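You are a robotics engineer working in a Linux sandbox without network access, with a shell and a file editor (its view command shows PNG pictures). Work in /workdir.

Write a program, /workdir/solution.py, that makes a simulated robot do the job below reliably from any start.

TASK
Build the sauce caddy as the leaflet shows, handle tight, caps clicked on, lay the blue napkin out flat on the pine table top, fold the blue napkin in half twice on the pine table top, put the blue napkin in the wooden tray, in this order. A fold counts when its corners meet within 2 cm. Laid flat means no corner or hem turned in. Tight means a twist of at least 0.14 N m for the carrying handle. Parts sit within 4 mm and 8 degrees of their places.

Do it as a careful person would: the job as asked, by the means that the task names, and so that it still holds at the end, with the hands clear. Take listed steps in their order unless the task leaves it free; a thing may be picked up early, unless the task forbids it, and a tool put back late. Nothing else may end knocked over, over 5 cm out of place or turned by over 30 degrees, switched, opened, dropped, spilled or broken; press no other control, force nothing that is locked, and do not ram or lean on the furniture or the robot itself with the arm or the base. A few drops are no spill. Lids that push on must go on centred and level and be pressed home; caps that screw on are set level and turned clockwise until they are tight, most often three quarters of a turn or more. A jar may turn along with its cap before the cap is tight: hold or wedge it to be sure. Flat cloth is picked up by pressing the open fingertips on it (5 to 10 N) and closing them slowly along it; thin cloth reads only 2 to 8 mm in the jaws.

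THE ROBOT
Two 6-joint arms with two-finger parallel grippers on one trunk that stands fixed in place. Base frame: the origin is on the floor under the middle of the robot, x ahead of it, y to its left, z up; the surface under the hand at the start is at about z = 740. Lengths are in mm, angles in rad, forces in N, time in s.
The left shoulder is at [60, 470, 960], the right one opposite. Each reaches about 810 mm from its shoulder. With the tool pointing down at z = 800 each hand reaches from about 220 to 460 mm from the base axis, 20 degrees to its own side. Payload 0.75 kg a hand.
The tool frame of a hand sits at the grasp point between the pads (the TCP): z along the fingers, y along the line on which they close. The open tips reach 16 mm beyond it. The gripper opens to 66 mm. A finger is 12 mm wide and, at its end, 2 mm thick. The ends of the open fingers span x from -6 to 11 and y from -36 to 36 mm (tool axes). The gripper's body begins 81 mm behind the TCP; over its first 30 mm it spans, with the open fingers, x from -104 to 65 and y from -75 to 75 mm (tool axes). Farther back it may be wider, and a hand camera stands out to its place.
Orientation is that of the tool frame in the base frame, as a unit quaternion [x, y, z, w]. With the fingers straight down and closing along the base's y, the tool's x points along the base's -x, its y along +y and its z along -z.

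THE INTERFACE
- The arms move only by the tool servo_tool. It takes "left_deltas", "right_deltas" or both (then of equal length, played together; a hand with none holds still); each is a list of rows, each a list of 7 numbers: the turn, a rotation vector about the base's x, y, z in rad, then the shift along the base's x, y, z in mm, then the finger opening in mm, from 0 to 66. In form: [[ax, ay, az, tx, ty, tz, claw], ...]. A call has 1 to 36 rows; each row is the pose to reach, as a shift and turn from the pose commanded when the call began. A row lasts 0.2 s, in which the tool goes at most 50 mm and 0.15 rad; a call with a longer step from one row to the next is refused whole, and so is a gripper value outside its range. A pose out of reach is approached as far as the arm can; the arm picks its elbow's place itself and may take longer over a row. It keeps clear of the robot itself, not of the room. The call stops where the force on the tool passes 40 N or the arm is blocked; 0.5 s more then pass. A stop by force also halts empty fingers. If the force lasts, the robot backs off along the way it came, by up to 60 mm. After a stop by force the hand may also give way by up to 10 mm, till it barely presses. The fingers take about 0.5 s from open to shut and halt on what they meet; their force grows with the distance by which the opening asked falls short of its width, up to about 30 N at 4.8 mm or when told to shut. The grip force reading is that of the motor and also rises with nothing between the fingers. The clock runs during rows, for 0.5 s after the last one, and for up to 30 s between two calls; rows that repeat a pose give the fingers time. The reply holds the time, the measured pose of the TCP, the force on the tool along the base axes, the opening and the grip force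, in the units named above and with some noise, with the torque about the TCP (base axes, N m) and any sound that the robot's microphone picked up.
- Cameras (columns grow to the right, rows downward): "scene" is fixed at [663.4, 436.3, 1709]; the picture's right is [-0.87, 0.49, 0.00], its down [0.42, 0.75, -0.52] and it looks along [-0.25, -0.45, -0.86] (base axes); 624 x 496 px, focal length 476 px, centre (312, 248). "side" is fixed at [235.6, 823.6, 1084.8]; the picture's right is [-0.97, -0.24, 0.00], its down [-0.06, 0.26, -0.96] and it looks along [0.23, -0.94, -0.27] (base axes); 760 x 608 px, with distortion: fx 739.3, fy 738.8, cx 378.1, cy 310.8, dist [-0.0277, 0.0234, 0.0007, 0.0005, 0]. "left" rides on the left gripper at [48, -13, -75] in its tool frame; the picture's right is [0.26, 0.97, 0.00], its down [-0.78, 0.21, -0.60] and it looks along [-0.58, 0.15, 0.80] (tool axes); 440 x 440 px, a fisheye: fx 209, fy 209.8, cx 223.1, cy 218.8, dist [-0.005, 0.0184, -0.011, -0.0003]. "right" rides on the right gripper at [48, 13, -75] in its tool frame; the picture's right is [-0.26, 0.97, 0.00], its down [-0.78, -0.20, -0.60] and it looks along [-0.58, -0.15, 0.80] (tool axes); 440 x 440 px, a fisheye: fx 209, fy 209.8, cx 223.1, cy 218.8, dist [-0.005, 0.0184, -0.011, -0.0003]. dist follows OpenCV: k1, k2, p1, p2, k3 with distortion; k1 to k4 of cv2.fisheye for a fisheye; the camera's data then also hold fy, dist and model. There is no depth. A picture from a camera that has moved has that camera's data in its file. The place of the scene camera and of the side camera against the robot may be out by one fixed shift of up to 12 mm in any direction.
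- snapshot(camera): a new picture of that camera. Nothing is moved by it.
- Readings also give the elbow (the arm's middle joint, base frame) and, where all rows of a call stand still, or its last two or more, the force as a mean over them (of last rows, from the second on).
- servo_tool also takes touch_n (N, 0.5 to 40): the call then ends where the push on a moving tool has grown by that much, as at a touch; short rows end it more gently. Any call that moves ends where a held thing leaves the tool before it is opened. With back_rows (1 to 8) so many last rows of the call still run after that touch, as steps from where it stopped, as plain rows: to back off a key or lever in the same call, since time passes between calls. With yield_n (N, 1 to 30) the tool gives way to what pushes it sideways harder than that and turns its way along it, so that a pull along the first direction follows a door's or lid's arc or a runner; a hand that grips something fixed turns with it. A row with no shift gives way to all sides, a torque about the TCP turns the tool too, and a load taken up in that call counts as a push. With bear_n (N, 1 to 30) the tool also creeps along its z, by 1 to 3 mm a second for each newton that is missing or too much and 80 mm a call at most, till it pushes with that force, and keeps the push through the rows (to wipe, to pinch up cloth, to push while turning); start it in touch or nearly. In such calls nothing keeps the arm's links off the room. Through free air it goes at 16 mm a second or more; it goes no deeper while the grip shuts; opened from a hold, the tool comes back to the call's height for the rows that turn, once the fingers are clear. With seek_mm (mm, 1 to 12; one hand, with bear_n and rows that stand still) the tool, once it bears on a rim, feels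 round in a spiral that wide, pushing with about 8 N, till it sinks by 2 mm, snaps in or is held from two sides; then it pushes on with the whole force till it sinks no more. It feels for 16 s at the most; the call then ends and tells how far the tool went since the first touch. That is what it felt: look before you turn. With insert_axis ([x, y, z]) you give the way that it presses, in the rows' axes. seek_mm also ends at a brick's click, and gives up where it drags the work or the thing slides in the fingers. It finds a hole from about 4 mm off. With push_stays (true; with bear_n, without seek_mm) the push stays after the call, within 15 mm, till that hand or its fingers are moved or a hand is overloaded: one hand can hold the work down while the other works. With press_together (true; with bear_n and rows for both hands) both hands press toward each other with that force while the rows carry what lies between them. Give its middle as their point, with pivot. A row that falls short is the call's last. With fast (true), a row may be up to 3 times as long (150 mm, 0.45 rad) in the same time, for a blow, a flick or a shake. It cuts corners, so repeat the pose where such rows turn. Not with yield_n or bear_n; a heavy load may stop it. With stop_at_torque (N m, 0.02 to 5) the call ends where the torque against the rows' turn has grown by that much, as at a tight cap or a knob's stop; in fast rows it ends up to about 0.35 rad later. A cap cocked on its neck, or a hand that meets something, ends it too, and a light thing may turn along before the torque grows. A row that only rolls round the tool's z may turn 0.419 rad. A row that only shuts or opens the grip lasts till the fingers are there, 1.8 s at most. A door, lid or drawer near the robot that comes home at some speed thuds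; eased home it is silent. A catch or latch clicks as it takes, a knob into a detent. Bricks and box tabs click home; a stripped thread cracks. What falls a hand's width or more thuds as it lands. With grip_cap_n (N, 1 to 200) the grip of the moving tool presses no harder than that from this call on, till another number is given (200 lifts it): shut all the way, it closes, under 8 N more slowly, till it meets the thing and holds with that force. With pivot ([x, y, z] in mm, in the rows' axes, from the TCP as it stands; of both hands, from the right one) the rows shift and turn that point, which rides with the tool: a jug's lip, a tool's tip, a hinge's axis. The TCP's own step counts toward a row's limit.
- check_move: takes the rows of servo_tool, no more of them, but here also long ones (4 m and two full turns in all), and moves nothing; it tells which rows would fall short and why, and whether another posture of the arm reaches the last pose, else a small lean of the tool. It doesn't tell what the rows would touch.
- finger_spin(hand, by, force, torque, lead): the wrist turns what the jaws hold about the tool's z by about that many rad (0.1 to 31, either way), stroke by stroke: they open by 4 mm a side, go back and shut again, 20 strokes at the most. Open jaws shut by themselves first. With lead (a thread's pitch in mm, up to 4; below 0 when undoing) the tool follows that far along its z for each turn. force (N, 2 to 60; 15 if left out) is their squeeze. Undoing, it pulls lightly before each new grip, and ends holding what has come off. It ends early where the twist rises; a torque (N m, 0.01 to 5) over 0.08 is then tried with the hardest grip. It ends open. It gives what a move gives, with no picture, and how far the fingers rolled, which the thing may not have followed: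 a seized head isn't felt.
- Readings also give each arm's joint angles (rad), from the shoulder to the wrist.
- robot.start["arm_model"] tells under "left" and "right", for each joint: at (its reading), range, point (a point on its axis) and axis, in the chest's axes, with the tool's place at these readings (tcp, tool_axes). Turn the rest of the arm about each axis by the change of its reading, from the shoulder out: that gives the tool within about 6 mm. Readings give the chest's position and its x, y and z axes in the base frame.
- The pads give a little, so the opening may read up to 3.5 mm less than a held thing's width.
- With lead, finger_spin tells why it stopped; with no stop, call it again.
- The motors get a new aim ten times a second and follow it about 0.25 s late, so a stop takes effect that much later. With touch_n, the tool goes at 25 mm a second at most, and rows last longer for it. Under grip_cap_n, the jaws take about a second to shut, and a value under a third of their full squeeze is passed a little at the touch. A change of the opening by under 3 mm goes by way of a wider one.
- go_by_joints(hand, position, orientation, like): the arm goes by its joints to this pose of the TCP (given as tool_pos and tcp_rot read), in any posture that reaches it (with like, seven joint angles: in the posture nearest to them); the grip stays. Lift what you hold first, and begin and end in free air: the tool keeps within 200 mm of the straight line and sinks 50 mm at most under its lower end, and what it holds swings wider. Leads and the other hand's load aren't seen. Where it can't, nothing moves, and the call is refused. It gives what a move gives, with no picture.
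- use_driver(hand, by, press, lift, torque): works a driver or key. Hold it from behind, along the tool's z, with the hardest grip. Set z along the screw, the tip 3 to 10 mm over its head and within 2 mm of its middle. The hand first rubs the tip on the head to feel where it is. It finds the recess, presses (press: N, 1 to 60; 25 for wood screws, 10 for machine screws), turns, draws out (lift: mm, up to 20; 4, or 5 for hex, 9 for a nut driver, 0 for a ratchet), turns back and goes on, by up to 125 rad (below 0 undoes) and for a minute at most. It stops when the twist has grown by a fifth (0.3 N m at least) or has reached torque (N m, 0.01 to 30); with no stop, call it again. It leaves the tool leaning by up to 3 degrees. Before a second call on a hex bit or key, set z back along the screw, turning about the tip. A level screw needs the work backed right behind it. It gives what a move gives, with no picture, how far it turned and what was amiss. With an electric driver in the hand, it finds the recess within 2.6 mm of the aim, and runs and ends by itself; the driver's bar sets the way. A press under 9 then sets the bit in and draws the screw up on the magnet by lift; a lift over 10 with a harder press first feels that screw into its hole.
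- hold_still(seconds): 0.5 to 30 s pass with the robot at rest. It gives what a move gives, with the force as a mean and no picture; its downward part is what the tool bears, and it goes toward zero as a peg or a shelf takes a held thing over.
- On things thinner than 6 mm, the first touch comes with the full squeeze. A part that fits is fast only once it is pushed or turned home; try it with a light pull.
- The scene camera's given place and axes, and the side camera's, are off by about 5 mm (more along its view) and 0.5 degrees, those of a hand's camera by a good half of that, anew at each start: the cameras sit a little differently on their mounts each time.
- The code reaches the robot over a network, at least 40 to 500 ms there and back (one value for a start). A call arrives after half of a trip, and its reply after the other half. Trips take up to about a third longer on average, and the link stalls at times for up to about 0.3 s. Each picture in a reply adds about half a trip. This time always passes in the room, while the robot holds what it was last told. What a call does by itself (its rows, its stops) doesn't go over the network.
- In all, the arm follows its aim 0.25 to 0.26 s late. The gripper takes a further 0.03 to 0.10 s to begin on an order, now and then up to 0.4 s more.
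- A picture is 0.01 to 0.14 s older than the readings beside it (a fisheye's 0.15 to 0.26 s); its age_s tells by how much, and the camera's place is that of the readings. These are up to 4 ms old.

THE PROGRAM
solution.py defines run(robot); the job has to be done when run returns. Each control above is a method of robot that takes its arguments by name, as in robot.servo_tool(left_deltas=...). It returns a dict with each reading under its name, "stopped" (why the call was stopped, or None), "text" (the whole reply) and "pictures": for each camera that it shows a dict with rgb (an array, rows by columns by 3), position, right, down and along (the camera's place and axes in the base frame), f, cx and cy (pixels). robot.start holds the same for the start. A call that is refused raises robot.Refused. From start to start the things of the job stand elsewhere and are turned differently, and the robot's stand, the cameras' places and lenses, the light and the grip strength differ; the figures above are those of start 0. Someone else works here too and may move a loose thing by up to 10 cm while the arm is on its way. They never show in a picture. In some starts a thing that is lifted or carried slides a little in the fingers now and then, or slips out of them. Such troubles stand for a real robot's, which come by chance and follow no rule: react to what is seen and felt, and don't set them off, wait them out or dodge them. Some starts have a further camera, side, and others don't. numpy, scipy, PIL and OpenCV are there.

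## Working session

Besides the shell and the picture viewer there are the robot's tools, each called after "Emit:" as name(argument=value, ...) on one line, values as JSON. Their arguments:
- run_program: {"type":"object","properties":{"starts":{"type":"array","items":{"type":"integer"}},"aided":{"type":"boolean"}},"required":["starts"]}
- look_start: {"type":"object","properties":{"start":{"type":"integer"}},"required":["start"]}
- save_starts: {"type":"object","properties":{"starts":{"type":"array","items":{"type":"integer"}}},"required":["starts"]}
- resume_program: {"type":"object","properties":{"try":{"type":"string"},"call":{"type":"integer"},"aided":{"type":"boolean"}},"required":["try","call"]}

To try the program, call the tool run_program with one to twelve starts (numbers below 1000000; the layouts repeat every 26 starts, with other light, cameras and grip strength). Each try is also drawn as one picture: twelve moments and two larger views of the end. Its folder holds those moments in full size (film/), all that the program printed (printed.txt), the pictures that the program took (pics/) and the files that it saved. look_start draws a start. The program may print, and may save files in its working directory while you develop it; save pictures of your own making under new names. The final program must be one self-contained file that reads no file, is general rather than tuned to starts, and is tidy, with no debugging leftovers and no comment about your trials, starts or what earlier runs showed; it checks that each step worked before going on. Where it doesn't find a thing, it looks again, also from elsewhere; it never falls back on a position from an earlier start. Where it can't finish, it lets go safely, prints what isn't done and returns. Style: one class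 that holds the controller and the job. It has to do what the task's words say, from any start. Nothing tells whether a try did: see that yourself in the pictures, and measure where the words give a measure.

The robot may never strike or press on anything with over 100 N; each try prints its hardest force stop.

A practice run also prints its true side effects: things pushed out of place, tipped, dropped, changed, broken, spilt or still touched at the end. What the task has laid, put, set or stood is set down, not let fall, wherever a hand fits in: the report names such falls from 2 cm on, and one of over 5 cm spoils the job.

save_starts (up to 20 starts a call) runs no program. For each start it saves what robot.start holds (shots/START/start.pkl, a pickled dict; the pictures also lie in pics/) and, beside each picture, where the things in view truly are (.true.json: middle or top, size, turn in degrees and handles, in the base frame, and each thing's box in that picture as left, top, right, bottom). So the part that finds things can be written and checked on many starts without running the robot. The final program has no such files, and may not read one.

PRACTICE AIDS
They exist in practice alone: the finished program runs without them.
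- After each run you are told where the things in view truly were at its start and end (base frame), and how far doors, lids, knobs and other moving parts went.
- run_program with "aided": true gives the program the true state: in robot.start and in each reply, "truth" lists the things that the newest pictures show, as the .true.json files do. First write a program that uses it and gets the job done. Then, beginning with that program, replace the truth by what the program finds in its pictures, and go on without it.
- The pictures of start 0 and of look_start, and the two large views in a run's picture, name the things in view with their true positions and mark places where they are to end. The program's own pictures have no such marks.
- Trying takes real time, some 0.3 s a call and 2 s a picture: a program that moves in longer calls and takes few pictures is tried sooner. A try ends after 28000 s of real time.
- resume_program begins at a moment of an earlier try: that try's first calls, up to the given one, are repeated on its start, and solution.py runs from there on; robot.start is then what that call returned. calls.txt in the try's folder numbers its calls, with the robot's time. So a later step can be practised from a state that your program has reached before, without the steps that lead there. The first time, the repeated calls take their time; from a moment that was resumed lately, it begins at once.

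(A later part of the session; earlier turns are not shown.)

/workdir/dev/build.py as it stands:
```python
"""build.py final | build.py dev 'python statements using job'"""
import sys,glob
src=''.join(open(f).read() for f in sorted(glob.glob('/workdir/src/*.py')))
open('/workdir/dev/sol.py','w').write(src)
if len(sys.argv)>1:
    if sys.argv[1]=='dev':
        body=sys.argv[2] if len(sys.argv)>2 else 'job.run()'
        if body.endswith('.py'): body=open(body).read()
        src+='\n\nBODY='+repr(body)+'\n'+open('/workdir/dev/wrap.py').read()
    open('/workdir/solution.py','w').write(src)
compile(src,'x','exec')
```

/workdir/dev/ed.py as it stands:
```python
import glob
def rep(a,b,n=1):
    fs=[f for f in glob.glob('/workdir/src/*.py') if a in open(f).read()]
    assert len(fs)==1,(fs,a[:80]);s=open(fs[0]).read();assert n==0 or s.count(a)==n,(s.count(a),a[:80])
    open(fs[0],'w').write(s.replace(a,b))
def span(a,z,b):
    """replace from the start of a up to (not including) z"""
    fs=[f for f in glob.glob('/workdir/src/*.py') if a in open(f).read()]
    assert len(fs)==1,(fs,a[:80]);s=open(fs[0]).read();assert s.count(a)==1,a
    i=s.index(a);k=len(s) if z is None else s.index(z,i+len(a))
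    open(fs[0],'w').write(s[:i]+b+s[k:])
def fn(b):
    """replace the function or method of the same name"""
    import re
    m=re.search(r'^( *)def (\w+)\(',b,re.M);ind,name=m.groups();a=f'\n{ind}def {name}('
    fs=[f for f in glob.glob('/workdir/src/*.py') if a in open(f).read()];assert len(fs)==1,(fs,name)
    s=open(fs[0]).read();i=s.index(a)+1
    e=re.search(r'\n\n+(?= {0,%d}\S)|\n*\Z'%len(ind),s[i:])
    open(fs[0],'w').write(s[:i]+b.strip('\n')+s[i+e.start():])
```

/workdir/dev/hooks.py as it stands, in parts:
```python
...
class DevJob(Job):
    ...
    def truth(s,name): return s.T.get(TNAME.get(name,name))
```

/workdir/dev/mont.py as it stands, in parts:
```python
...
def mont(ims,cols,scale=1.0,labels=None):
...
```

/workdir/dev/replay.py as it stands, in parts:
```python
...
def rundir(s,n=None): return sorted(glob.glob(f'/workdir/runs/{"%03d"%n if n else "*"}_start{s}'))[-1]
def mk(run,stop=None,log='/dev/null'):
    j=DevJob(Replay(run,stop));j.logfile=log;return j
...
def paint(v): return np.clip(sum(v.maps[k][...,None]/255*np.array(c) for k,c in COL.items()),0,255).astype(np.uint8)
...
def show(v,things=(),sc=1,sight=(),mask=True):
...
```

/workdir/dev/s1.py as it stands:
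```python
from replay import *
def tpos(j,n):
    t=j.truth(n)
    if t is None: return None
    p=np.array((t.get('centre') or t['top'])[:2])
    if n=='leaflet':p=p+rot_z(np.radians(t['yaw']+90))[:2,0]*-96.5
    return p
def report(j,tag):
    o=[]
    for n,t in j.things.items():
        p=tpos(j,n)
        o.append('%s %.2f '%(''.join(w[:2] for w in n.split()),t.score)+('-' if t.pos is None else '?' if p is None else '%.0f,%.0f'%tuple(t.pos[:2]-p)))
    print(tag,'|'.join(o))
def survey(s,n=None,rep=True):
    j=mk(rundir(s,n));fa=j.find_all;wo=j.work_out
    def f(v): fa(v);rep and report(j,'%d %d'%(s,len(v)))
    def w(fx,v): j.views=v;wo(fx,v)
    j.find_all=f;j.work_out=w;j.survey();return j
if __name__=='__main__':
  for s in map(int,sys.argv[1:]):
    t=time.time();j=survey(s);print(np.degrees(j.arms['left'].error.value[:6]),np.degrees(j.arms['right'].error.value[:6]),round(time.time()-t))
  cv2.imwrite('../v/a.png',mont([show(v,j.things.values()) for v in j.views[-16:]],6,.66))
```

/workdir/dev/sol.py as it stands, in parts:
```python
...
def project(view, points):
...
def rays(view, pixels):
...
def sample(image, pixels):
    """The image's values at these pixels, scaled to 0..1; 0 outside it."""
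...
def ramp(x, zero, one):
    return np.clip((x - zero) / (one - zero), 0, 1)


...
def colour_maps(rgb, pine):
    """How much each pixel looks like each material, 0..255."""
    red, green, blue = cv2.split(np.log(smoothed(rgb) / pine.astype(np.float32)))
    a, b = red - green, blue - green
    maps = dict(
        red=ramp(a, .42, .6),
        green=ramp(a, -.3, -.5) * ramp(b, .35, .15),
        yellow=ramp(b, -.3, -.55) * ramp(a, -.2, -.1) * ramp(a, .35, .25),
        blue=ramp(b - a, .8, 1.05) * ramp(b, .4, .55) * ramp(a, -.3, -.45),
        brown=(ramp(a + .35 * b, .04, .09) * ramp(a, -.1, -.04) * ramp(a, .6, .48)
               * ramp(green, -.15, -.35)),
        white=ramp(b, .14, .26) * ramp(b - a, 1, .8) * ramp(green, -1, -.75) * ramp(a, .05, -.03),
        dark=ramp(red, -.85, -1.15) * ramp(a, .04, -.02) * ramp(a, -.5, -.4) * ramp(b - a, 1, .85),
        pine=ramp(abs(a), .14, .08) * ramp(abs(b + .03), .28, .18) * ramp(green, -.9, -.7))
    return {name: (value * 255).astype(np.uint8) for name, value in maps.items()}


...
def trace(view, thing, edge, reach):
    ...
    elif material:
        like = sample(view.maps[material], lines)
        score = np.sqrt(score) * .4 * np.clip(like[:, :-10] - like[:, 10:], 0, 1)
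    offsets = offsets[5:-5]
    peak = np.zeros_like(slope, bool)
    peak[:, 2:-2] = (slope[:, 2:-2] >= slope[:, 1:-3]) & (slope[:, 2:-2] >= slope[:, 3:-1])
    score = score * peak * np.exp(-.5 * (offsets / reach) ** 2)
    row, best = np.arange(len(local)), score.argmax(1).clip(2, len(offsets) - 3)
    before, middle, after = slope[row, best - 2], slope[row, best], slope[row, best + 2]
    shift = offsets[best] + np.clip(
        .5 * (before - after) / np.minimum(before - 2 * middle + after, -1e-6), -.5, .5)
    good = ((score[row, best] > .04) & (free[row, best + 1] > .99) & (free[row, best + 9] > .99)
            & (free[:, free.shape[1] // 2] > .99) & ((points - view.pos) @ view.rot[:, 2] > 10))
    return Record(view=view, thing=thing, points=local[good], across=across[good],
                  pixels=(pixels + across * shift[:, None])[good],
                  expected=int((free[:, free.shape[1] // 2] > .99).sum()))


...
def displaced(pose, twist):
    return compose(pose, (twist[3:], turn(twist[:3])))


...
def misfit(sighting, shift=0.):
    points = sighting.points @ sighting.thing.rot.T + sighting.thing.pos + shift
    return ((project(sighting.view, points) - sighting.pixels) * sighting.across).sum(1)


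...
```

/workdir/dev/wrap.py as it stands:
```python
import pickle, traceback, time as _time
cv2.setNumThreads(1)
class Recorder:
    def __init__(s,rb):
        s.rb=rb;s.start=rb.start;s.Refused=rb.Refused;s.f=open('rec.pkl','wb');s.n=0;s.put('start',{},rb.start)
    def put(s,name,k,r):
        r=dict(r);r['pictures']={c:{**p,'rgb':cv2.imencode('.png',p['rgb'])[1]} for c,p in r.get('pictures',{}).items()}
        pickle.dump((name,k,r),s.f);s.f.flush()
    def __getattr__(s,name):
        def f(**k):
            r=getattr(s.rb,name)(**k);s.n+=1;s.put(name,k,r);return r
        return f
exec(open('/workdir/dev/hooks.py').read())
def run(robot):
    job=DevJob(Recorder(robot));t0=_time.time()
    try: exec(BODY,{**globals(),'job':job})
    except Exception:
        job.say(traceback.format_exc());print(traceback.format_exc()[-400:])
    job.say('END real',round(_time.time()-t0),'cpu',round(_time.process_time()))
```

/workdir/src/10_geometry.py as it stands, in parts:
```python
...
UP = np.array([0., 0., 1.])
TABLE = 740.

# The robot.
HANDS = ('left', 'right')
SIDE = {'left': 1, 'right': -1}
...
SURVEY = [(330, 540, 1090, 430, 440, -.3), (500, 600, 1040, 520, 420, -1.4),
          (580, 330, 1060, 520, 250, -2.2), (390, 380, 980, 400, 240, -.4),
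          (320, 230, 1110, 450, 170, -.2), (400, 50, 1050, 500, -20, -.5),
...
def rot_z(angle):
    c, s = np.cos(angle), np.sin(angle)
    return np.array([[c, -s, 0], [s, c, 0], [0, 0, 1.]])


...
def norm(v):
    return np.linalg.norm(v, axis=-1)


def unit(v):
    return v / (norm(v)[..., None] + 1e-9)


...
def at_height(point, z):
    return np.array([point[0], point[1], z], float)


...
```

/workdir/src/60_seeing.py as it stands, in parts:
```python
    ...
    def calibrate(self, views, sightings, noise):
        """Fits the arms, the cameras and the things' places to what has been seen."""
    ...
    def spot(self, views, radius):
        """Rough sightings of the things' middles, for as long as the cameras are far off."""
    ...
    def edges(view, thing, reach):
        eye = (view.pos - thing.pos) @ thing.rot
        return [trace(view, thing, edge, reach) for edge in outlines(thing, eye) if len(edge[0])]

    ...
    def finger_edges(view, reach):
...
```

Emit:
run_program(starts=[1,2,3,5,13,20], aided=true)

```text
start 1: the program ran to its end; ended at 51 s after 27 calls; force stops 0; side effects: none; picture: runs/010_start1/film.png
truly, at the start (base frame, mm): sauce caddy middle [386.0, 11.0, 760.0], turned -73.0 degrees; red squeeze bottle middle [558.0, -99.0, 787.0], turned 172.0 degrees; yellow squeeze bottle middle [595.0, 194.0, 787.0], turned -64.0 degrees; green squeeze bottle middle [623.0, -55.0, 787.0], turned -3.0 degrees; salt shaker middle [706.0, -372.0, 778.0], turned 85.0 degrees; carrying handle middle [342.0, -283.0, 811.0], turned -174.0 degrees; red nozzle cap middle [577.0, 118.0, 756.0], turned -17.0 degrees; yellow nozzle cap middle [445.0, 231.0, 756.0], turned 87.0 degrees; green nozzle cap middle [301.0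, -149.0, 756.0], turned 174.0 degrees; blue napkin middle [463.0, -177.0, 760.0], its own corners [[438.0, -135.0, 741.0], [445.0, -256.0, 741.0], [529.0, -243.0, 742.0], [494.0, -64.0, 743.0]], 27% lying open; pine table top top [590.0, -200.0, 740.0], turned 90.0 degrees; tray top [406.0, -464.0, 745.0], turned -87.0 degrees; wooden tray middle [406.0, -464.0, 751.0], turned -87.0 degrees
truly, at the end (base frame, mm): sauce caddy middle [386.0, 11.0, 760.0], turned -73.0 degrees; red squeeze bottle middle [558.0, -99.0, 787.0], turned 172.0 degrees; yellow squeeze bottle middle [595.0, 194.0, 787.0], turned -64.0 degrees; green squeeze bottle middle [623.0, -55.0, 787.0], turned -3.0 degrees; salt shaker middle [706.0, -372.0, 778.0], turned 85.0 degrees; carrying handle middle [342.0, -283.0, 811.0], turned -174.0 degrees; red nozzle cap middle [577.0, 118.0, 756.0], turned -17.0 degrees; yellow nozzle cap middle [445.0, 231.0, 756.0], turned 87.0 degrees; green nozzle cap middle [301.0, -149.0, 756.0], turned 174.0 degrees; blue napkin middle [463.0, -177.0, 760.0], its own corners [[438.0, -135.0, 741.0], [445.0, -256.0, 741.0], [529.0, -243.0, 742.0], [494.0, -64.0, 743.0]], 27% lying open; pine table top top [590.0, -200.0, 740.0], turned 90.0 degrees; tray top [406.0, -464.0, 745.0], turned -87.0 degrees; wooden tray middle [406.0, -464.0, 751.0], turned -87.0 degrees

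start 2: the program ran to its end; ended at 46 s after 27 calls; force stops 0; side effects: none; picture: runs/010_start2/film.png
truly, at the start (base frame, mm): sauce caddy middle [417.0, 157.0, 760.0], turned -75.0 degrees; red squeeze bottle middle [571.0, 2.0, 787.0], turned 68.0 degrees; yellow squeeze bottle middle [408.0, 345.0, 787.0], turned 76.0 degrees; green squeeze bottle middle [280.0, 23.0, 787.0], turned -103.0 degrees; salt shaker middle [531.0, -321.0, 778.0], turned 20.0 degrees; carrying handle middle [475.0, 19.0, 811.0], turned -177.0 degrees; red nozzle cap middle [266.0, 206.0, 756.0], turned 91.0 degrees; yellow nozzle cap middle [491.0, 374.0, 756.0], turned -178.0 degrees; green nozzle cap middle [579.0, 181.0, 756.0], turned 177.0 degrees; blue napkin middle [418.0, -34.0, 762.0], its own corners [[391.0, -5.0, 741.0], [390.0, -109.0, 742.0], [446.0, -30.0, 777.0], [385.0, 53.0, 741.0]], 20% lying open; pine table top top [540.0, -100.0, 740.0], turned 90.0 degrees; tray top [471.0, -493.0, 745.0], turned 88.0 degrees; leaflet middle [746.0, -103.0, 873.0], turned -88.0 degrees; wooden tray middle [471.0, -493.0, 751.0], turned 88.0 degrees
truly, at the end (base frame, mm): sauce caddy middle [417.0, 157.0, 760.0], turned -75.0 degrees; red squeeze bottle middle [571.0, 2.0, 787.0], turned 68.0 degrees; yellow squeeze bottle middle [408.0, 345.0, 787.0], turned 76.0 degrees; green squeeze bottle middle [280.0, 23.0, 787.0], turned -103.0 degrees; salt shaker middle [531.0, -321.0, 778.0], turned 20.0 degrees; carrying handle middle [475.0, 19.0, 811.0], turned -177.0 degrees; red nozzle cap middle [266.0, 206.0, 756.0], turned 91.0 degrees; yellow nozzle cap middle [491.0, 374.0, 756.0], turned -178.0 degrees; green nozzle cap middle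 [579.0, 181.0, 756.0], turned 177.0 degrees; blue napkin middle [418.0, -34.0, 762.0], its own corners [[391.0, -5.0, 741.0], [390.0, -109.0, 742.0], [446.0, -30.0, 777.0], [385.0, 53.0, 741.0]], 20% lying open; pine table top top [540.0, -100.0, 740.0], turned 90.0 degrees; tray top [471.0, -493.0, 745.0], turned 88.0 degrees; wooden tray middle [471.0, -493.0, 751.0], turned 88.0 degrees

start 3: the program ran to its end; ended at 37 s after 27 calls; force stops 0; side effects: none; picture: runs/010_start3/film.png
truly, at the start (base frame, mm): sauce caddy middle [422.0, 313.0, 760.0], turned 151.0 degrees; red squeeze bottle middle [557.0, -1.0, 787.0], turned 1.0 degrees; yellow squeeze bottle middle [569.0, 372.0, 787.0], turned 51.0 degrees; green squeeze bottle middle [494.0, 92.0, 787.0], turned -132.0 degrees; salt shaker middle [708.0, -366.0, 778.0], turned -156.0 degrees; carrying handle middle [529.0, -193.0, 811.0], turned -126.0 degrees; red nozzle cap middle [380.0, 93.0, 756.0], turned 81.0 degrees; yellow nozzle cap middle [623.0, -78.0, 756.0], turned -27.0 degrees; green nozzle cap middle [415.0, 39.0, 756.0], turned 168.0 degrees; blue napkin middle [456.0, -154.0, 760.0], its own corners [[439.0, -113.0, 741.0], [407.0, -227.0, 743.0], [497.0, -74.0, 770.0], [514.0, -61.0, 741.0]], 21% lying open; pine table top top [590.0, -100.0, 740.0], turned 90.0 degrees; tray top [409.0, -366.0, 745.0], turned -95.0 degrees; wooden tray middle [409.0, -366.0, 751.0], turned -95.0 degrees
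truly, at the end (base frame, mm): sauce caddy middle [422.0, 313.0, 760.0], turned 151.0 degrees; red squeeze bottle middle [557.0, -1.0, 787.0], turned 1.0 degrees; yellow squeeze bottle middle [569.0, 372.0, 787.0], turned 51.0 degrees; green squeeze bottle middle [494.0, 92.0, 787.0], turned -132.0 degrees; salt shaker middle [708.0, -366.0, 778.0], turned -156.0 degrees; carrying handle middle [529.0, -193.0, 811.0], turned -126.0 degrees; red nozzle cap middle [380.0, 93.0, 756.0], turned 81.0 degrees; yellow nozzle cap middle [623.0, -78.0, 756.0], turned -27.0 degrees; green nozzle cap middle [415.0, 39.0, 756.0], turned 168.0 degrees; blue napkin middle [456.0, -154.0, 760.0], its own corners [[439.0, -113.0, 741.0], [407.0, -227.0, 743.0], [497.0, -74.0, 770.0], [514.0, -61.0, 741.0]], 21% lying open; tray top [409.0, -366.0, 745.0], turned -95.0 degrees; wooden tray middle [409.0, -366.0, 751.0], turned -95.0 degrees

start 5: the program ran to its end; ended at 39 s after 27 calls; force stops 0; side effects: none; picture: runs/010_start5/film.png
truly, at the start (base frame, mm): sauce caddy middle [414.0, 178.0, 760.0], turned 87.0 degrees; red squeeze bottle middle [284.0, 174.0, 787.0], turned 86.0 degrees; yellow squeeze bottle middle [620.0, 332.0, 787.0], turned 36.0 degrees; green squeeze bottle middle [420.0, 355.0, 787.0], turned -117.0 degrees; salt shaker middle [559.0, -157.0, 778.0], turned -142.0 degrees; carrying handle middle [511.0, -81.0, 811.0], turned -44.0 degrees; red nozzle cap middle [563.0, 141.0, 756.0], turned -122.0 degrees; yellow nozzle cap middle [553.0, 259.0, 756.0], turned 80.0 degrees; green nozzle cap middle [492.0, 336.0, 756.0], turned 131.0 degrees; blue napkin middle [454.0, -26.0, 763.0], its own corners [[427.0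, -1.0, 748.0], [432.0, -114.0, 742.0], [406.0, -41.0, 791.0], [463.0, 78.0, 741.0]], 20% lying open; pine table top top [540.0, -50.0, 740.0], turned 90.0 degrees; tray top [548.0, -399.0, 745.0], turned 69.0 degrees; leaflet middle [736.0, 10.0, 873.0], turned -88.0 degrees
truly, at the end (base frame, mm): sauce caddy middle [414.0, 178.0, 760.0], turned 87.0 degrees; red squeeze bottle middle [284.0, 174.0, 787.0], turned 86.0 degrees; yellow squeeze bottle middle [620.0, 332.0, 787.0], turned 36.0 degrees; green squeeze bottle middle [420.0, 355.0, 787.0], turned -117.0 degrees; salt shaker middle [559.0, -157.0, 778.0], turned -142.0 degrees; carrying handle middle [511.0, -81.0, 811.0], turned -44.0 degrees; red nozzle cap middle [563.0, 141.0, 756.0], turned -122.0 degrees; yellow nozzle cap middle [553.0, 259.0, 756.0], turned 80.0 degrees; green nozzle cap middle [492.0, 336.0, 756.0], turned 131.0 degrees; blue napkin middle [454.0, -26.0, 763.0], its own corners [[427.0, -1.0, 748.0], [432.0, -114.0, 742.0], [406.0, -41.0, 791.0], [463.0, 78.0, 741.0]], 20% lying open; pine table top top [540.0, -50.0, 740.0], turned 90.0 degrees; tray top [548.0, -399.0, 745.0], turned 69.0 degrees; wooden tray middle [548.0, -399.0, 751.0], turned 69.0 degrees; leaflet middle [736.0, 10.0, 873.0], turned -88.0 degrees

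start 13: the program ran to its end; ended at 35 s after 27 calls; force stops 0; side effects: none; picture: runs/010_start13/film.png
truly, at the start (base frame, mm): sauce caddy middle [387.0, 182.0, 760.0], turned -30.0 degrees; red squeeze bottle middle [573.0, -59.0, 787.0], turned 173.0 degrees; yellow squeeze bottle middle [657.0, 457.0, 787.0], turned -124.0 degrees; green squeeze bottle middle [619.0, 74.0, 787.0], turned -65.0 degrees; salt shaker middle [418.0, -170.0, 778.0], turned -167.0 degrees; carrying handle middle [592.0, -425.0, 811.0], turned -85.0 degrees; red nozzle cap middle [562.0, 369.0, 756.0], turned 42.0 degrees; yellow nozzle cap middle [533.0, 41.0, 756.0], turned -20.0 degrees; green nozzle cap middle [528.0, 171.0, 756.0], turned 79.0 degrees; blue napkin middle [449.0, -38.0, 764.0], its own corners [[436.0, -11.0, 747.0], [447.0, -109.0, 741.0], [426.0, 11.0, 788.0], [436.0, 69.0, 741.0]], 18% lying open; pine table top top [590.0, -50.0, 740.0], turned 90.0 degrees; tray top [425.0, -433.0, 745.0], turned -80.0 degrees
truly, at the end (base frame, mm): sauce caddy middle [387.0, 182.0, 760.0], turned -30.0 degrees; red squeeze bottle middle [573.0, -59.0, 787.0], turned 173.0 degrees; yellow squeeze bottle middle [657.0, 457.0, 787.0], turned -124.0 degrees; green squeeze bottle middle [619.0, 74.0, 787.0], turned -65.0 degrees; salt shaker middle [418.0, -170.0, 778.0], turned -167.0 degrees; carrying handle middle [592.0, -425.0, 811.0], turned -85.0 degrees; red nozzle cap middle [562.0, 369.0, 756.0], turned 42.0 degrees; yellow nozzle cap middle [533.0, 41.0, 756.0], turned -20.0 degrees; green nozzle cap middle [528.0, 171.0, 756.0], turned 79.0 degrees; blue napkin middle [449.0, -38.0, 764.0], its own corners [[436.0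, -11.0, 747.0], [447.0, -109.0, 741.0], [426.0, 11.0, 788.0], [436.0, 69.0, 741.0]], 18% lying open; pine table top top [590.0, -50.0, 740.0], turned 90.0 degrees; tray top [425.0, -433.0, 745.0], turned -80.0 degrees; wooden tray middle [425.0, -433.0, 751.0], turned -80.0 degrees

start 20: the program ran to its end; ended at 37 s after 27 calls; force stops 0; side effects: none; picture: runs/010_start20/film.png
truly, at the start (base frame, mm): sauce caddy middle [339.0, 420.0, 760.0], turned -105.0 degrees; red squeeze bottle middle [486.0, 490.0, 787.0], turned -92.0 degrees; yellow squeeze bottle middle [332.0, 267.0, 787.0], turned 39.0 degrees; green squeeze bottle middle [320.0, 561.0, 787.0], turned 34.0 degrees; salt shaker middle [678.0, -213.0, 778.0], turned -81.0 degrees; carrying handle middle [686.0, 12.0, 811.0], turned 149.0 degrees; red nozzle cap middle [548.0, 367.0, 756.0], turned 171.0 degrees; yellow nozzle cap middle [501.0, 174.0, 756.0], turned -64.0 degrees; green nozzle cap middle [583.0, 263.0, 756.0], turned 128.0 degrees; blue napkin middle [383.0, 47.0, 770.0], its own corners [[385.0, 62.0, 741.0], [402.0, -56.0, 750.0], [362.0, 97.0, 783.0], [408.0, 145.0, 741.0]], 15% lying open; pine table top top [540.0, 100.0, 740.0], turned 90.0 degrees; tray top [420.0, -124.0, 745.0], turned -78.0 degrees; wooden tray middle [420.0, -124.0, 751.0], turned -78.0 degrees; leaflet middle [732.0, 272.0, 873.0], turned -90.0 degrees
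truly, at the end (base frame, mm): sauce caddy middle [339.0, 420.0, 760.0], turned -105.0 degrees; red squeeze bottle middle [486.0, 490.0, 787.0], turned -92.0 degrees; yellow squeeze bottle middle [332.0, 267.0, 787.0], turned 39.0 degrees; green squeeze bottle middle [320.0, 561.0, 787.0], turned 34.0 degrees; salt shaker middle [678.0, -213.0, 778.0], turned -81.0 degrees; carrying handle middle [686.0, 12.0, 811.0], turned 149.0 degrees; red nozzle cap middle [548.0, 367.0, 756.0], turned 171.0 degrees; yellow nozzle cap middle [501.0, 174.0, 756.0], turned -64.0 degrees; green nozzle cap middle [583.0, 263.0, 756.0], turned 128.0 degrees; blue napkin middle [383.0, 47.0, 770.0], its own corners [[385.0, 62.0, 741.0], [402.0, -56.0, 750.0], [362.0, 97.0, 783.0], [408.0, 145.0, 741.0]], 15% lying open; pine table top top [540.0, 100.0, 740.0], turned 90.0 degrees; tray top [420.0, -124.0, 745.0], turned -78.0 degrees; leaflet middle [732.0, 272.0, 873.0], turned -90.0 degrees; wooden tray middle [420.0, -124.0, 751.0], turned -78.0 degrees
```

```bash
cd /workdir/dev && python3 - <<'EOF'
from ed import *
rep("(580, 330, 1060, 520, 250, -2.2)","(540, 340, 1020, 530, 290, -2.2)")
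EOF
python3 build.py; cat > s2.py <<'EOF'
from s1 import *
def truecal(s,n=10):
    j=mk(rundir(s,n))
    def w(fx,v): j.views=v
    j.work_out=w;j.survey();V=j.views
    for n,t in j.things.items():
        p=tpos(j,n)
        if p is not None:t.pos=at_height(p,740);t.rot=rot_z(np.radians(j.truth(n)['yaw']+(90 if n=='leaflet' else 0))) if n in('caddy','tray','leaflet') else np.eye(3)
    j.calibrate(V,j.spot(V,60),5.)
    for r in (7,5,3,2,2):
        S=[e for v in V for t in j.things.values() if t.kind not in('leaflet','salt','handle') for e in j.edges(v,t,r)];j.calibrate(V,S,r*.4)
    j.S=S
    return j
if __name__=='__main__':
  ims=[]
  for s in (1,2,3,5,13,20):
    t0=time.time();j=truecal(s)
    for t in j.things.values():t.score=0
    print(s,round(time.time()-t0),*['%s %.1f,%.1f'%(n[:3],*(t.pos[:2]-tpos(j,n))) for n,t in j.things.items() if t.pos is not None])
    for h in HANDS:print('  ',np.degrees(j.arms[h].error.value[:6]),j.arms[h].error.value[6:],np.degrees(j.cameras[h].error.value[:3]),j.cameras[h].error.value[3:])
    print('  ',{k:np.round(np.percentile(np.concatenate([misfit(e) for e in j.S if e.thing.kind==k]),[16,50,84]),2).tolist() for k in('table','tray','caddy','bottle','cap')})
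    row=[]
    for n,z in(('salt',40),('handle',100)):
        p=j.things[n].pos+UP*z
        V=sorted(j.views,key=lambda v:norm(v.pos-p)+1e4*(sample(v.free,project(v,p))<1))[:5]+[j.views[0]]
        for v in V:
            u=project(v,p);r=int(130*v.focal[0]/norm(v.pos-p))
            row+=[cv2.resize(cv2.getRectSubPix(x,(r,r),tuple(u)),(110,110)) for x in(v.smooth[...,::-1].copy(),paint(v))]
    ims+=row[::2]+row[1::2]
  cv2.imwrite('../v/a.png',mont(ims,12))
EOF
python3 s2.py
```

```text
1 3 tab -0.6,5.7 lea 0.0,0.0 sal 5.3,1.7 tra 1.2,-2.6 cad 0.7,0.6 han 2.1,-2.8 gre 2.5,1.1 yel 1.9,2.7 red 1.4,-0.1 gre 0.1,-0.9 yel 1.3,2.8 red 2.5,2.2
   [-0.04  0.72 -0.81 -0.71  2.41 -1.23] [ 4.29  2.24 -0.34] [-0.31  0.11  0.15] [-3.26  4.34  3.31]
   [-0.92  0.36 -0.28  2.99 -2.11  0.83] [-6.84 -2.85  5.05] [-0.02  0.17  0.16] [-1.04 -1.23 -1.7 ]
   {'table': [-0.26, 0.01, 0.19], 'tray': [-0.08, 0.17, 0.55], 'caddy': [-0.2, 0.07, 0.41], 'bottle': [-0.34, 0.19, 0.63], 'cap': [-0.33, 0.13, 0.51]}
2 3 tab 0.6,2.6 lea 0.0,0.0 sal 0.6,-6.5 tra 2.6,-3.2 cad 0.2,1.8 han -0.2,-5.7 gre -0.7,1.1 yel 0.0,2.9 red 2.1,1.2 gre 1.5,1.6 yel 0.8,2.2 red -0.5,1.4
   [-0.12  0.45 -0.4  -0.08 -0.12 -2.74] [-1.56  2.12  2.24] [-0.3  -0.12 -0.03] [-0.62 -3.27 -3.37]
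   [ 0.72  0.45 -0.21 -2.36 -0.29  1.06] [0.39 0.62 3.25] [-0.2  -0.18 -0.18] [4.13 1.23 0.99]
   {'table': [-0.43, -0.03, 0.26], 'tray': [-0.07, 0.19, 0.53], 'caddy': [-0.18, 0.06, 0.35], 'bottle': [-0.23, 0.22, 0.56], 'cap': [-0.29, 0.09, 0.42]}
3 3 tab 1.0,3.2 lea 0.0,0.0 sal 8.5,-5.3 tra 2.3,-2.5 cad 1.2,2.9 han 1.6,-4.5 gre 1.7,1.6 yel 1.4,3.1 red 2.7,0.5 gre 1.4,1.4 yel 3.8,0.5 red 1.0,1.1
   [-0.06 -0.33 -0.13  0.17 -1.28 -0.47] [-4.47  2.67 -1.49] [-0.01  0.06  0.04] [ 1.19  1.69 -1.84]
   [ 0.2   0.26 -0.12 -0.85 -0.36  3.27] [ 1.11 -0.65  2.96] [-0.29 -0.16 -0.06] [ 0.44 -2.17  3.8 ]
   {'table': [-0.25, -0.03, 0.16], 'tray': [-0.09, 0.32, 0.68], 'caddy': [-0.18, 0.07, 0.37], 'bottle': [-0.12, 0.22, 0.51], 'cap': [-0.28, 0.08, 0.44]}
5 3 tab 1.7,7.2 lea 0.0,0.0 sal 6.2,-7.5 tra 4.2,1.0 cad 1.9,5.8 han 6.9,-0.3 gre 1.4,6.6 yel 3.5,6.7 red 1.4,5.5 gre 3.2,6.9 yel 3.3,6.6 red 3.4,5.8
   [ 1.71  0.52 -0.53 -5.76 -1.9  -0.11] [-6.21  1.79  4.  ] [-0.22 -0.06 -0.07] [ 2.02 -0.28 -0.94]
   [-1.    0.6  -1.01  2.2   2.57  3.78] [ 1.76 -1.43  1.84] [-0.21  0.04  0.05] [ 5.18 -0.71 11.94]
   {'table': [-0.44, -0.02, 0.37], 'tray': [-0.14, 0.1, 0.55], 'caddy': [-0.24, 0.03, 0.37], 'bottle': [-0.25, 0.16, 0.52], 'cap': [-0.2, 0.11, 0.46]}
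13 3 tab 5.2,2.5 lea 0.0,0.0 sal 2.8,0.5 tra 7.5,-2.7 cad 5.1,2.0 han 3.3,-1.4 gre 7.5,0.6 yel 7.3,3.5 red 7.3,0.7 gre 6.7,2.0 yel 7.2,1.5 red 7.1,3.2
   [ 1.22  0.43 -0.15 -3.8  -2.05 -4.44] [-0.91  1.37  3.57] [-0.17 -0.29 -0.12] [-1.14 -0.62  2.3 ]
   [-0.61  0.36 -0.22  0.93 -3.07  0.17] [-4.58  1.29  5.47] [0.11 0.13 0.08] [1.63 3.78 3.69]
   {'table': [-0.31, -0.01, 0.19], 'tray': [-0.2, 0.18, 0.53], 'caddy': [-0.22, 0.03, 0.33], 'bottle': [-0.2, 0.2, 0.59], 'cap': [-0.2, 0.14, 0.43]}
20 3 tab 2.8,-4.9 lea 0.0,0.0 sal 3.9,2.6 tra 4.1,-1.2 cad 2.1,1.3 han -1.1,-2.8 gre 2.5,1.9 yel 3.1,1.5 red 2.9,1.8 gre 4.3,0.6 yel 4.0,-0.0 red 3.5,0.8
   [ 1.07  0.25 -0.08 -3.65  1.26 -1.49] [ 6.35 -1.16  0.57] [-0.06  0.27  0.19] [ 2.32  1.61 -8.47]
   [ 0.67  0.78 -1.02 -2.15 -1.27  1.96] [-3.34 -3.09  1.55] [ 0.46 -0.13 -0.1 ] [ 2.97  1.55 -0.87]
   {'table': [-0.45, -0.09, 0.26], 'tray': [-0.04, 0.27, 0.66], 'caddy': [-0.24, 0.01, 0.28], 'bottle': [-0.24, 0.15, 0.52], 'cap': [-0.17, 0.08, 0.4]}
```

View /workdir/v/a.png

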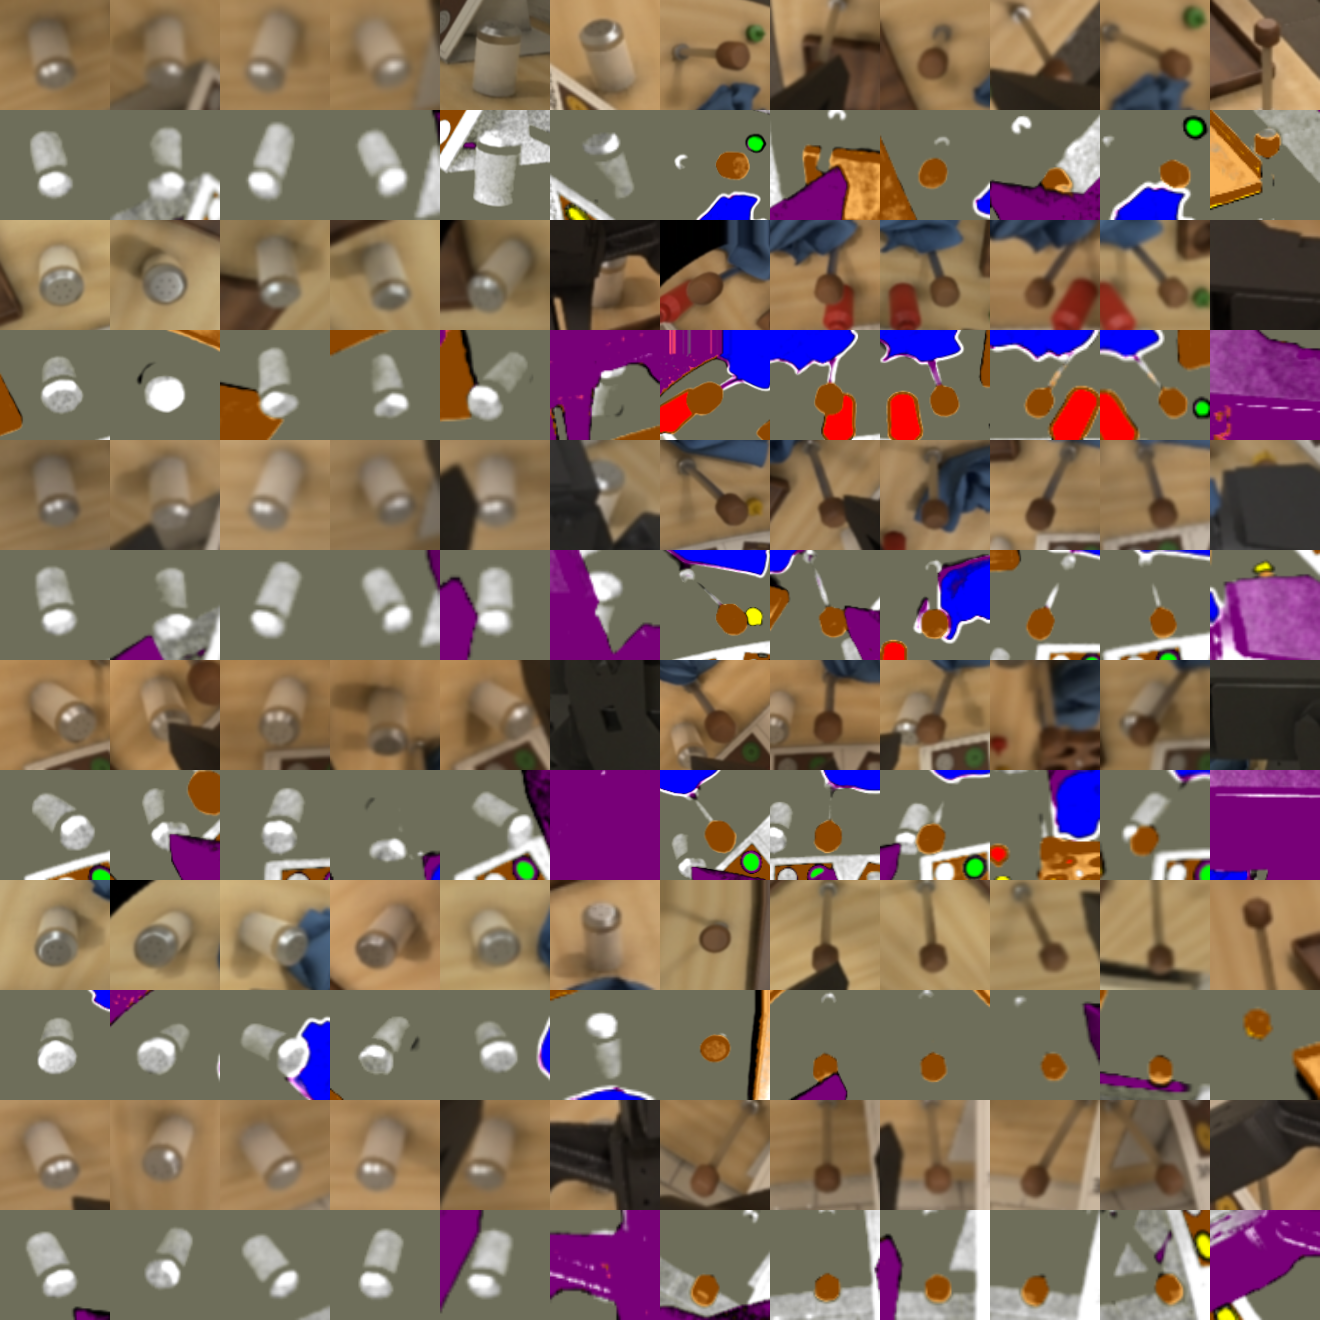

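```bash
cd /workdir/dev && python3 - <<'EOF'
from ed import *
rep("white=ramp(b, .14, .26)","white=ramp(b, .09, .2)")
rep("""    before, middle, after = slope[row, best - 2], slope[row, best], slope[row, best + 2]
    shift = offsets[best] + np.clip(
        .5 * (before - after) / np.minimum(before - 2 * middle + after, -1e-6), -.5, .5)
""","""    linear = colours ** GAMMA
    before, middle, after = [norm(linear[row, best + k + 2] - linear[row, best + k]) for k in (2, 4, 6)]
    shift = offsets[best] + np.clip(
        .5 * (before - after) / np.minimum(before - 2 * middle + after, -1e-6), -.9, .9)
""")
rep("TABLE = 740.\n","TABLE = 740.\nGAMMA = 2.2\n")
EOF
python3 build.py; cat > t.py <<'EOF'
from s2 import *
for g in (1.3,1.7,2.2):
  sol.GAMMA=g;A=[];print(g)
  for s in (1,2,3,5,13,20):
    j=truecal(s)
    N=[n for n in j.things if n not in('table','leaflet','salt','handle')]
    a=np.array([tpos(j,n) for n in N])@[1,1j];b=np.array([j.things[n].pos[:2] for n in N])@[1,1j]
    k=np.polyfit(a,b,1)
    print(s,'scale %.2f%% rms %.2f'%((abs(k[0])-1)*100,np.std(b-np.polyval(k,a))),np.array([np.median(np.concatenate([misfit(e) for e in j.S if e.thing.kind==k])) for k in('table','tray','caddy','bottle','cap')]),*[j.arms[h].error.value[6:] for h in HANDS])
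EOF
python3 t.py
```

```text
1.3
1 scale 0.55% rms 0.45 [0.01 0.2  0.02 0.1  0.05] [ 4.64  1.35 -1.23] [-6.67 -2.49  4.19]
2 scale 0.31% rms 0.55 [-0.04  0.23  0.04  0.16  0.02] [-1.59  1.06  1.08] [0.67 1.3  2.03]
3 scale 0.49% rms 0.46 [-0.03  0.29  0.02  0.14  0.02] [-3.12  1.47 -2.04] [ 2.38 -0.68  1.85]
5 scale 0.54% rms 0.41 [-0.04  0.13  0.    0.1   0.04] [-6.12  1.15  2.86] [ 1.53 -1.23  0.94]
13 scale 0.40% rms 0.56 [-0.03  0.2   0.02  0.14  0.06] [-0.56  0.34  2.85] [-3.54  1.28  4.62]
20 scale 0.35% rms 0.46 [-0.06  0.24 -0.02  0.1   0.02] [ 6.35 -1.5  -0.3 ] [-3.39 -2.34  0.5 ]
1.7
1 scale 0.19% rms 0.50 [ 0.01  0.19 -0.04  0.03 -0.02] [ 4.68  0.13 -2.54] [-5.7  -2.37  3.75]
2 scale 0.24% rms 0.49 [ 0.    0.14 -0.05  0.07 -0.08] [-1.67  0.85  1.01] [0.7  1.54 1.52]
3 scale 0.22% rms 0.48 [-0.02  0.25 -0.04  0.05 -0.06] [-3.43  0.68 -3.13] [ 2.52 -0.09  1.3 ]
5 scale 0.33% rms 0.43 [-0.01  0.09 -0.05  0.03 -0.03] [-6.22  0.5   1.98] [ 1.8  -0.63 -0.18]
13 scale 0.27% rms 0.57 [ 0.01  0.14 -0.05  0.05 -0.02] [-0.54 -0.16  1.89] [-3.26  1.55  4.21]
20 scale 0.27% rms 0.45 [-0.01  0.17 -0.08  0.04 -0.04] [ 6.28 -1.74 -0.97] [-3.58 -1.97  0.05]
2.2
1 scale 0.07% rms 0.51 [ 0.04  0.09 -0.15 -0.03 -0.12] [ 4.87 -0.52 -2.94] [-5.48 -2.12  3.11]
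2 scale 0.17% rms 0.46 [ 0.08  0.05 -0.17 -0.02 -0.17] [-1.33  0.83  1.39] [0.29 1.82 0.68]
3 scale 0.16% rms 0.49 [ 0.03  0.1  -0.15 -0.03 -0.16] [-3.42  0.39 -3.49] [2.37 0.36 0.78]
5 scale 0.21% rms 0.51 [ 0.06  0.05 -0.14 -0.04 -0.12] [-6.23  0.07  1.55] [ 1.86  0.11 -1.27]
13 scale 0.21% rms 0.59 [ 0.05  0.05 -0.16 -0.04 -0.13] [-0.57 -0.56  1.56] [-3.04  1.89  3.85]
20 scale 0.24% rms 0.46 [ 0.06  0.06 -0.17 -0.02 -0.11] [ 5.99 -1.68 -1.01] [-3.7  -1.78 -0.08]
```

```bash
cd /workdir/dev && sed -i 's/GAMMA = 2.2/GAMMA = 1.9/' ../src/10_geometry.py && python3 build.py; cat > t.py <<'EOF'
from s2 import *
from scipy.optimize import least_squares
J=[truecal(s) for s in (1,2,3,5,13,20)]
M0=np.array([j.cameras[h].error.value.copy() for j in J for h in HANDS])
FE=sol.FINGER_EDGES
for it,reach in enumerate((20,16,12,8,5,3,2,2)):
    S=[[j.finger_edges(v,reach) for v in j.views if v.name in HANDS] for j in J]
    for k in range(4):
        side,out,tip,root=FE[k]
        O=[];D=[]
        for e in [x[k] for s in S for x in s]:
            h=e.view.hand;d=rays(e.view,e.pixels)@h.rot;D.append(d);O.append(np.tile((e.view.pos-h.pos)@h.rot-[0,side*h.gap/2,0],(len(d),1)))
        O=np.vstack(O);D=np.vstack(D)
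        def res(x):
            a=np.r_[x[:2],tip[2]];b=np.r_[x[2:],root[2]];return (unit(np.cross(a-O,b-a))*D).sum(1)*209
        r=least_squares(res,np.r_[tip[:2],root[:2]],loss='soft_l1',f_scale=reach/4)
        FE[k]=(side,out,(*r.x[:2].round(2).tolist(),tip[2]),(*r.x[2:].round(2).tolist(),root[2]))
        if it in(1,7):print(FE[k],len(O),np.median(abs(r.fun)).round(2))
    if it>=1:
      for j in J:
        j.calibrate(j.views,j.S+[e for v in j.views if v.name in HANDS for e in j.finger_edges(v,reach)],max(.8,reach*.4))
M1=np.array([j.cameras[h].error.value.copy() for j in J for h in HANDS])
print(np.c_[M1,M1-M0]*np.tile([57,57,57,1,1,1],2))
ims=[]
for j in J[:2]:
  for v in j.views[-4:]: ims.append(show(v,(),1,j.finger_edges(v,2)))
cv2.imwrite('../v/a.png',mont(ims,4))
EOF
python3 t.py
```

```text
(-1, 1, (-7.59, -2.93, 12), (-23.4, -6.79, -35)) 2288 2.16
(-1, -1, (6.54, -10.92, 12), (12.41, -21.13, -15)) 1966 2.03
(1, -1, (-10.88, 5.0, 12), (-25.9, 7.89, -35)) 2298 1.71
(1, 1, (4.55, 16.96, 12), (11.19, 25.68, -15)) 2109 2.45
(-1, 1, (-5.05, -1.25, 12), (-21.8, -5.85, -35)) 2175 0.25
(-1, -1, (8.1, -6.14, 12), (13.57, -17.47, -15)) 1916 0.15
(1, -1, (-8.95, 2.93, 12), (-25.87, 7.73, -35)) 1625 0.21
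(1, 1, (8.22, 5.59, 12), (13.66, 17.12, -15)) 1986 0.19
[[-0.29  0.19 -0.11 -2.6   2.02  7.28  0.04  0.11 -0.22  0.66 -2.46  2.36]
 [ 0.04  0.11  0.13  0.31 -0.46 -0.73  0.   -0.09 -0.05  1.63  1.99 -1.04]
 [-0.17  0.04 -0.16 -1.62 -3.09 -0.6   0.18  0.17 -0.13 -0.97  0.16  2.21]
 [-0.21 -0.23  0.    3.73  1.1   2.65  0.07 -0.1   0.14 -0.03  0.41  1.12]
 [ 0.02  0.41 -0.24 -0.68  1.03  0.67  0.06  0.35 -0.28 -1.64 -0.81  1.62]
 [-0.41 -0.35  0.24  1.27 -2.22  4.76  0.03 -0.24  0.26  0.95  0.27  0.49]
 [-0.08  0.4  -0.59  0.01  2.22  0.71  0.12  0.48 -0.51 -1.88  1.84  0.86]
 [-0.54  0.32  0.11  1.53 -2.3   9.3  -0.24  0.22  0.01 -3.33 -1.68 -2.29]
 [-0.11 -0.34  0.02 -1.41  0.48  4.31  0.09 -0.04  0.14 -0.37  0.45  1.36]
 [ 0.09  0.03  0.03  4.04  5.43  4.17  0.09 -0.15 -0.1   2.99  2.78  0.01]
 [-0.2   0.43  0.12  1.79 -0.15 -7.87 -0.02  0.11 -0.11 -0.03 -1.75  0.89]
 [ 0.38  0.    0.02  0.76  1.51 -0.67 -0.01  0.08  0.09 -2.02  0.27 -0.11]]
```

View /workdir/v/a.png

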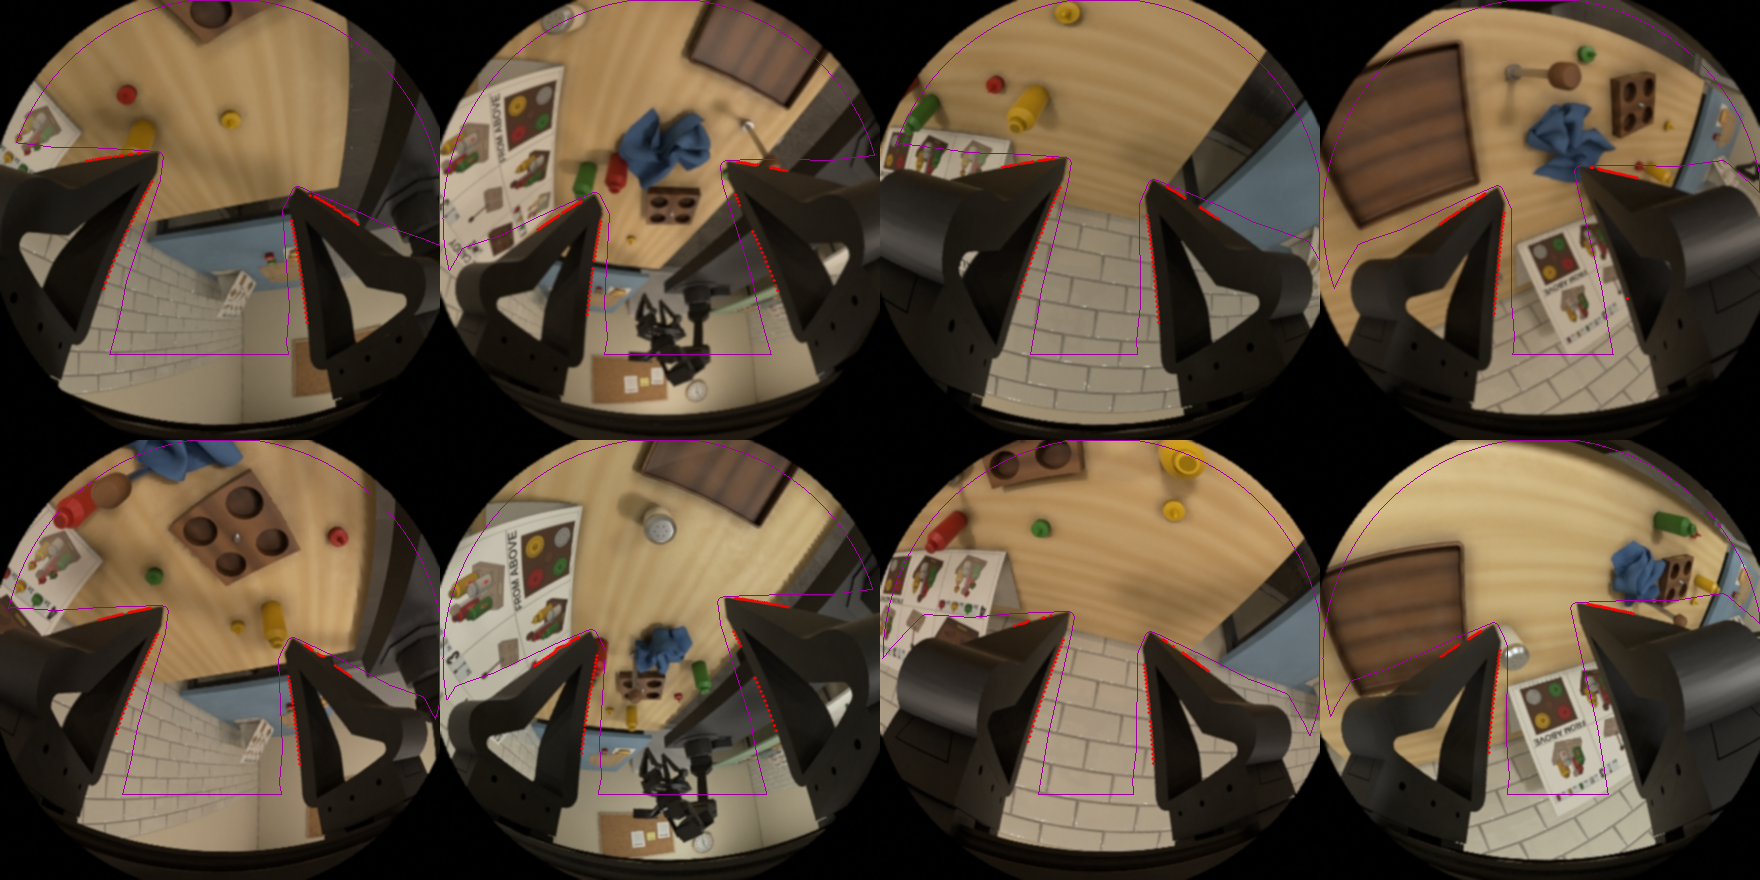

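```bash
cd /workdir/dev && python3 - <<'EOF'
s=open('t.py').read()
s=s[:s.index('M1=')].replace('if it in(1,7)','if 0')+'''
data=[]
for j in J:
  for h in HANDS:
    m=np.array([1,SIDE[h],1]);per=[[],[],[],[]]
    for v in j.views:
      if v.name==h:
        for k,e in enumerate(j.finger_edges(v,4)):
            per[k if h=='left' else (k+2)%4].append(np.c_[rays(v,e.pixels)@v.rot,np.full(len(e.pixels),v.hand.gap)])
    data.append((j.cameras[h].mount,m,[np.vstack(p) for p in per]))
def res(x,raw=False):
    o=[];pr=[]
    for i,(mount,m,per) in enumerate(data):
        dx=x[16+6*i:22+6*i];p,R=displaced(mount,M0[i]+dx*([.002]*3+[1.3]*3));pr.append(dx*1.5)
        for k,d in enumerate(per):
            a=np.r_[x[4*k:4*k+2],FE[k][2][2]];b=np.r_[x[4*k+2:4*k+4],FE[k][3][2]]
            O=p*m-np.outer(d[:,3]*FE[k][0]/2,[0,1,0]);e=(unit(np.cross(a-O,b-a))*(d[:,:3]@R.T*m)).sum(1)*209
            o.append(e if raw else np.sign(e)*np.sqrt(np.log1p((e/.5)**2))*.5)
    return o if raw else np.concatenate(o+pr)
x0=np.r_[[[*f[2][:2],*f[3][:2]] for f in FE]].ravel()
r=least_squares(res,np.r_[x0,np.zeros(72)])
print(r.x[:16].reshape(4,4));print(np.c_[r.x[16:].reshape(12,6)*([.115]*3+[1.3]*3),np.reshape([np.median(abs(e)) for e in res(r.x,1)],(12,4))])
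'''
exec(s)
EOF
```

```text
[[ -2.75  -0.75 -19.74  -5.51]
 [  9.41  -3.51  14.77 -15.28]
 [ -2.6   -0.43 -19.73   4.41]
 [  9.28   2.21  14.67  14.03]]
[[ 0.01  0.03 -0.01  1.2  -2.11  0.23  0.19  0.08  0.14  0.09]
 [-0.01  0.03 -0.08  1.43  1.49 -0.4   0.18  0.12  0.1   0.11]
 [ 0.04  0.02  0.03 -0.42  0.38  0.52  0.16  0.14  0.16  0.1 ]
 [ 0.    0.02  0.05 -0.37 -0.28  1.96  0.16  0.12  0.12  0.11]
 [ 0.    0.04 -0.11 -0.83 -0.57 -0.14  0.13  0.11  0.1   0.1 ]
 [ 0.01 -0.02  0.13  0.56 -0.08  0.79  0.18  0.12  0.13  0.12]
 [ 0.02  0.07 -0.25 -0.85  2.01 -0.86  0.16  0.17  0.14  0.16]
 [-0.   -0.01 -0.08 -2.95 -1.68 -2.3   0.17  0.16  0.13  0.1 ]
 [-0.04 -0.07  0.24 -0.01  0.62 -0.53  0.14  0.17  0.13  0.18]
 [ 0.01  0.04 -0.04  2.72  1.9   0.67  0.25  0.1   0.18  0.1 ]
 [ 0.    0.    0.04  0.3  -1.37 -0.55  0.15  0.12  0.14  0.08]
 [-0.02  0.03 -0.04 -2.01 -0.29  0.61  0.14  0.13  0.13  0.07]]
```

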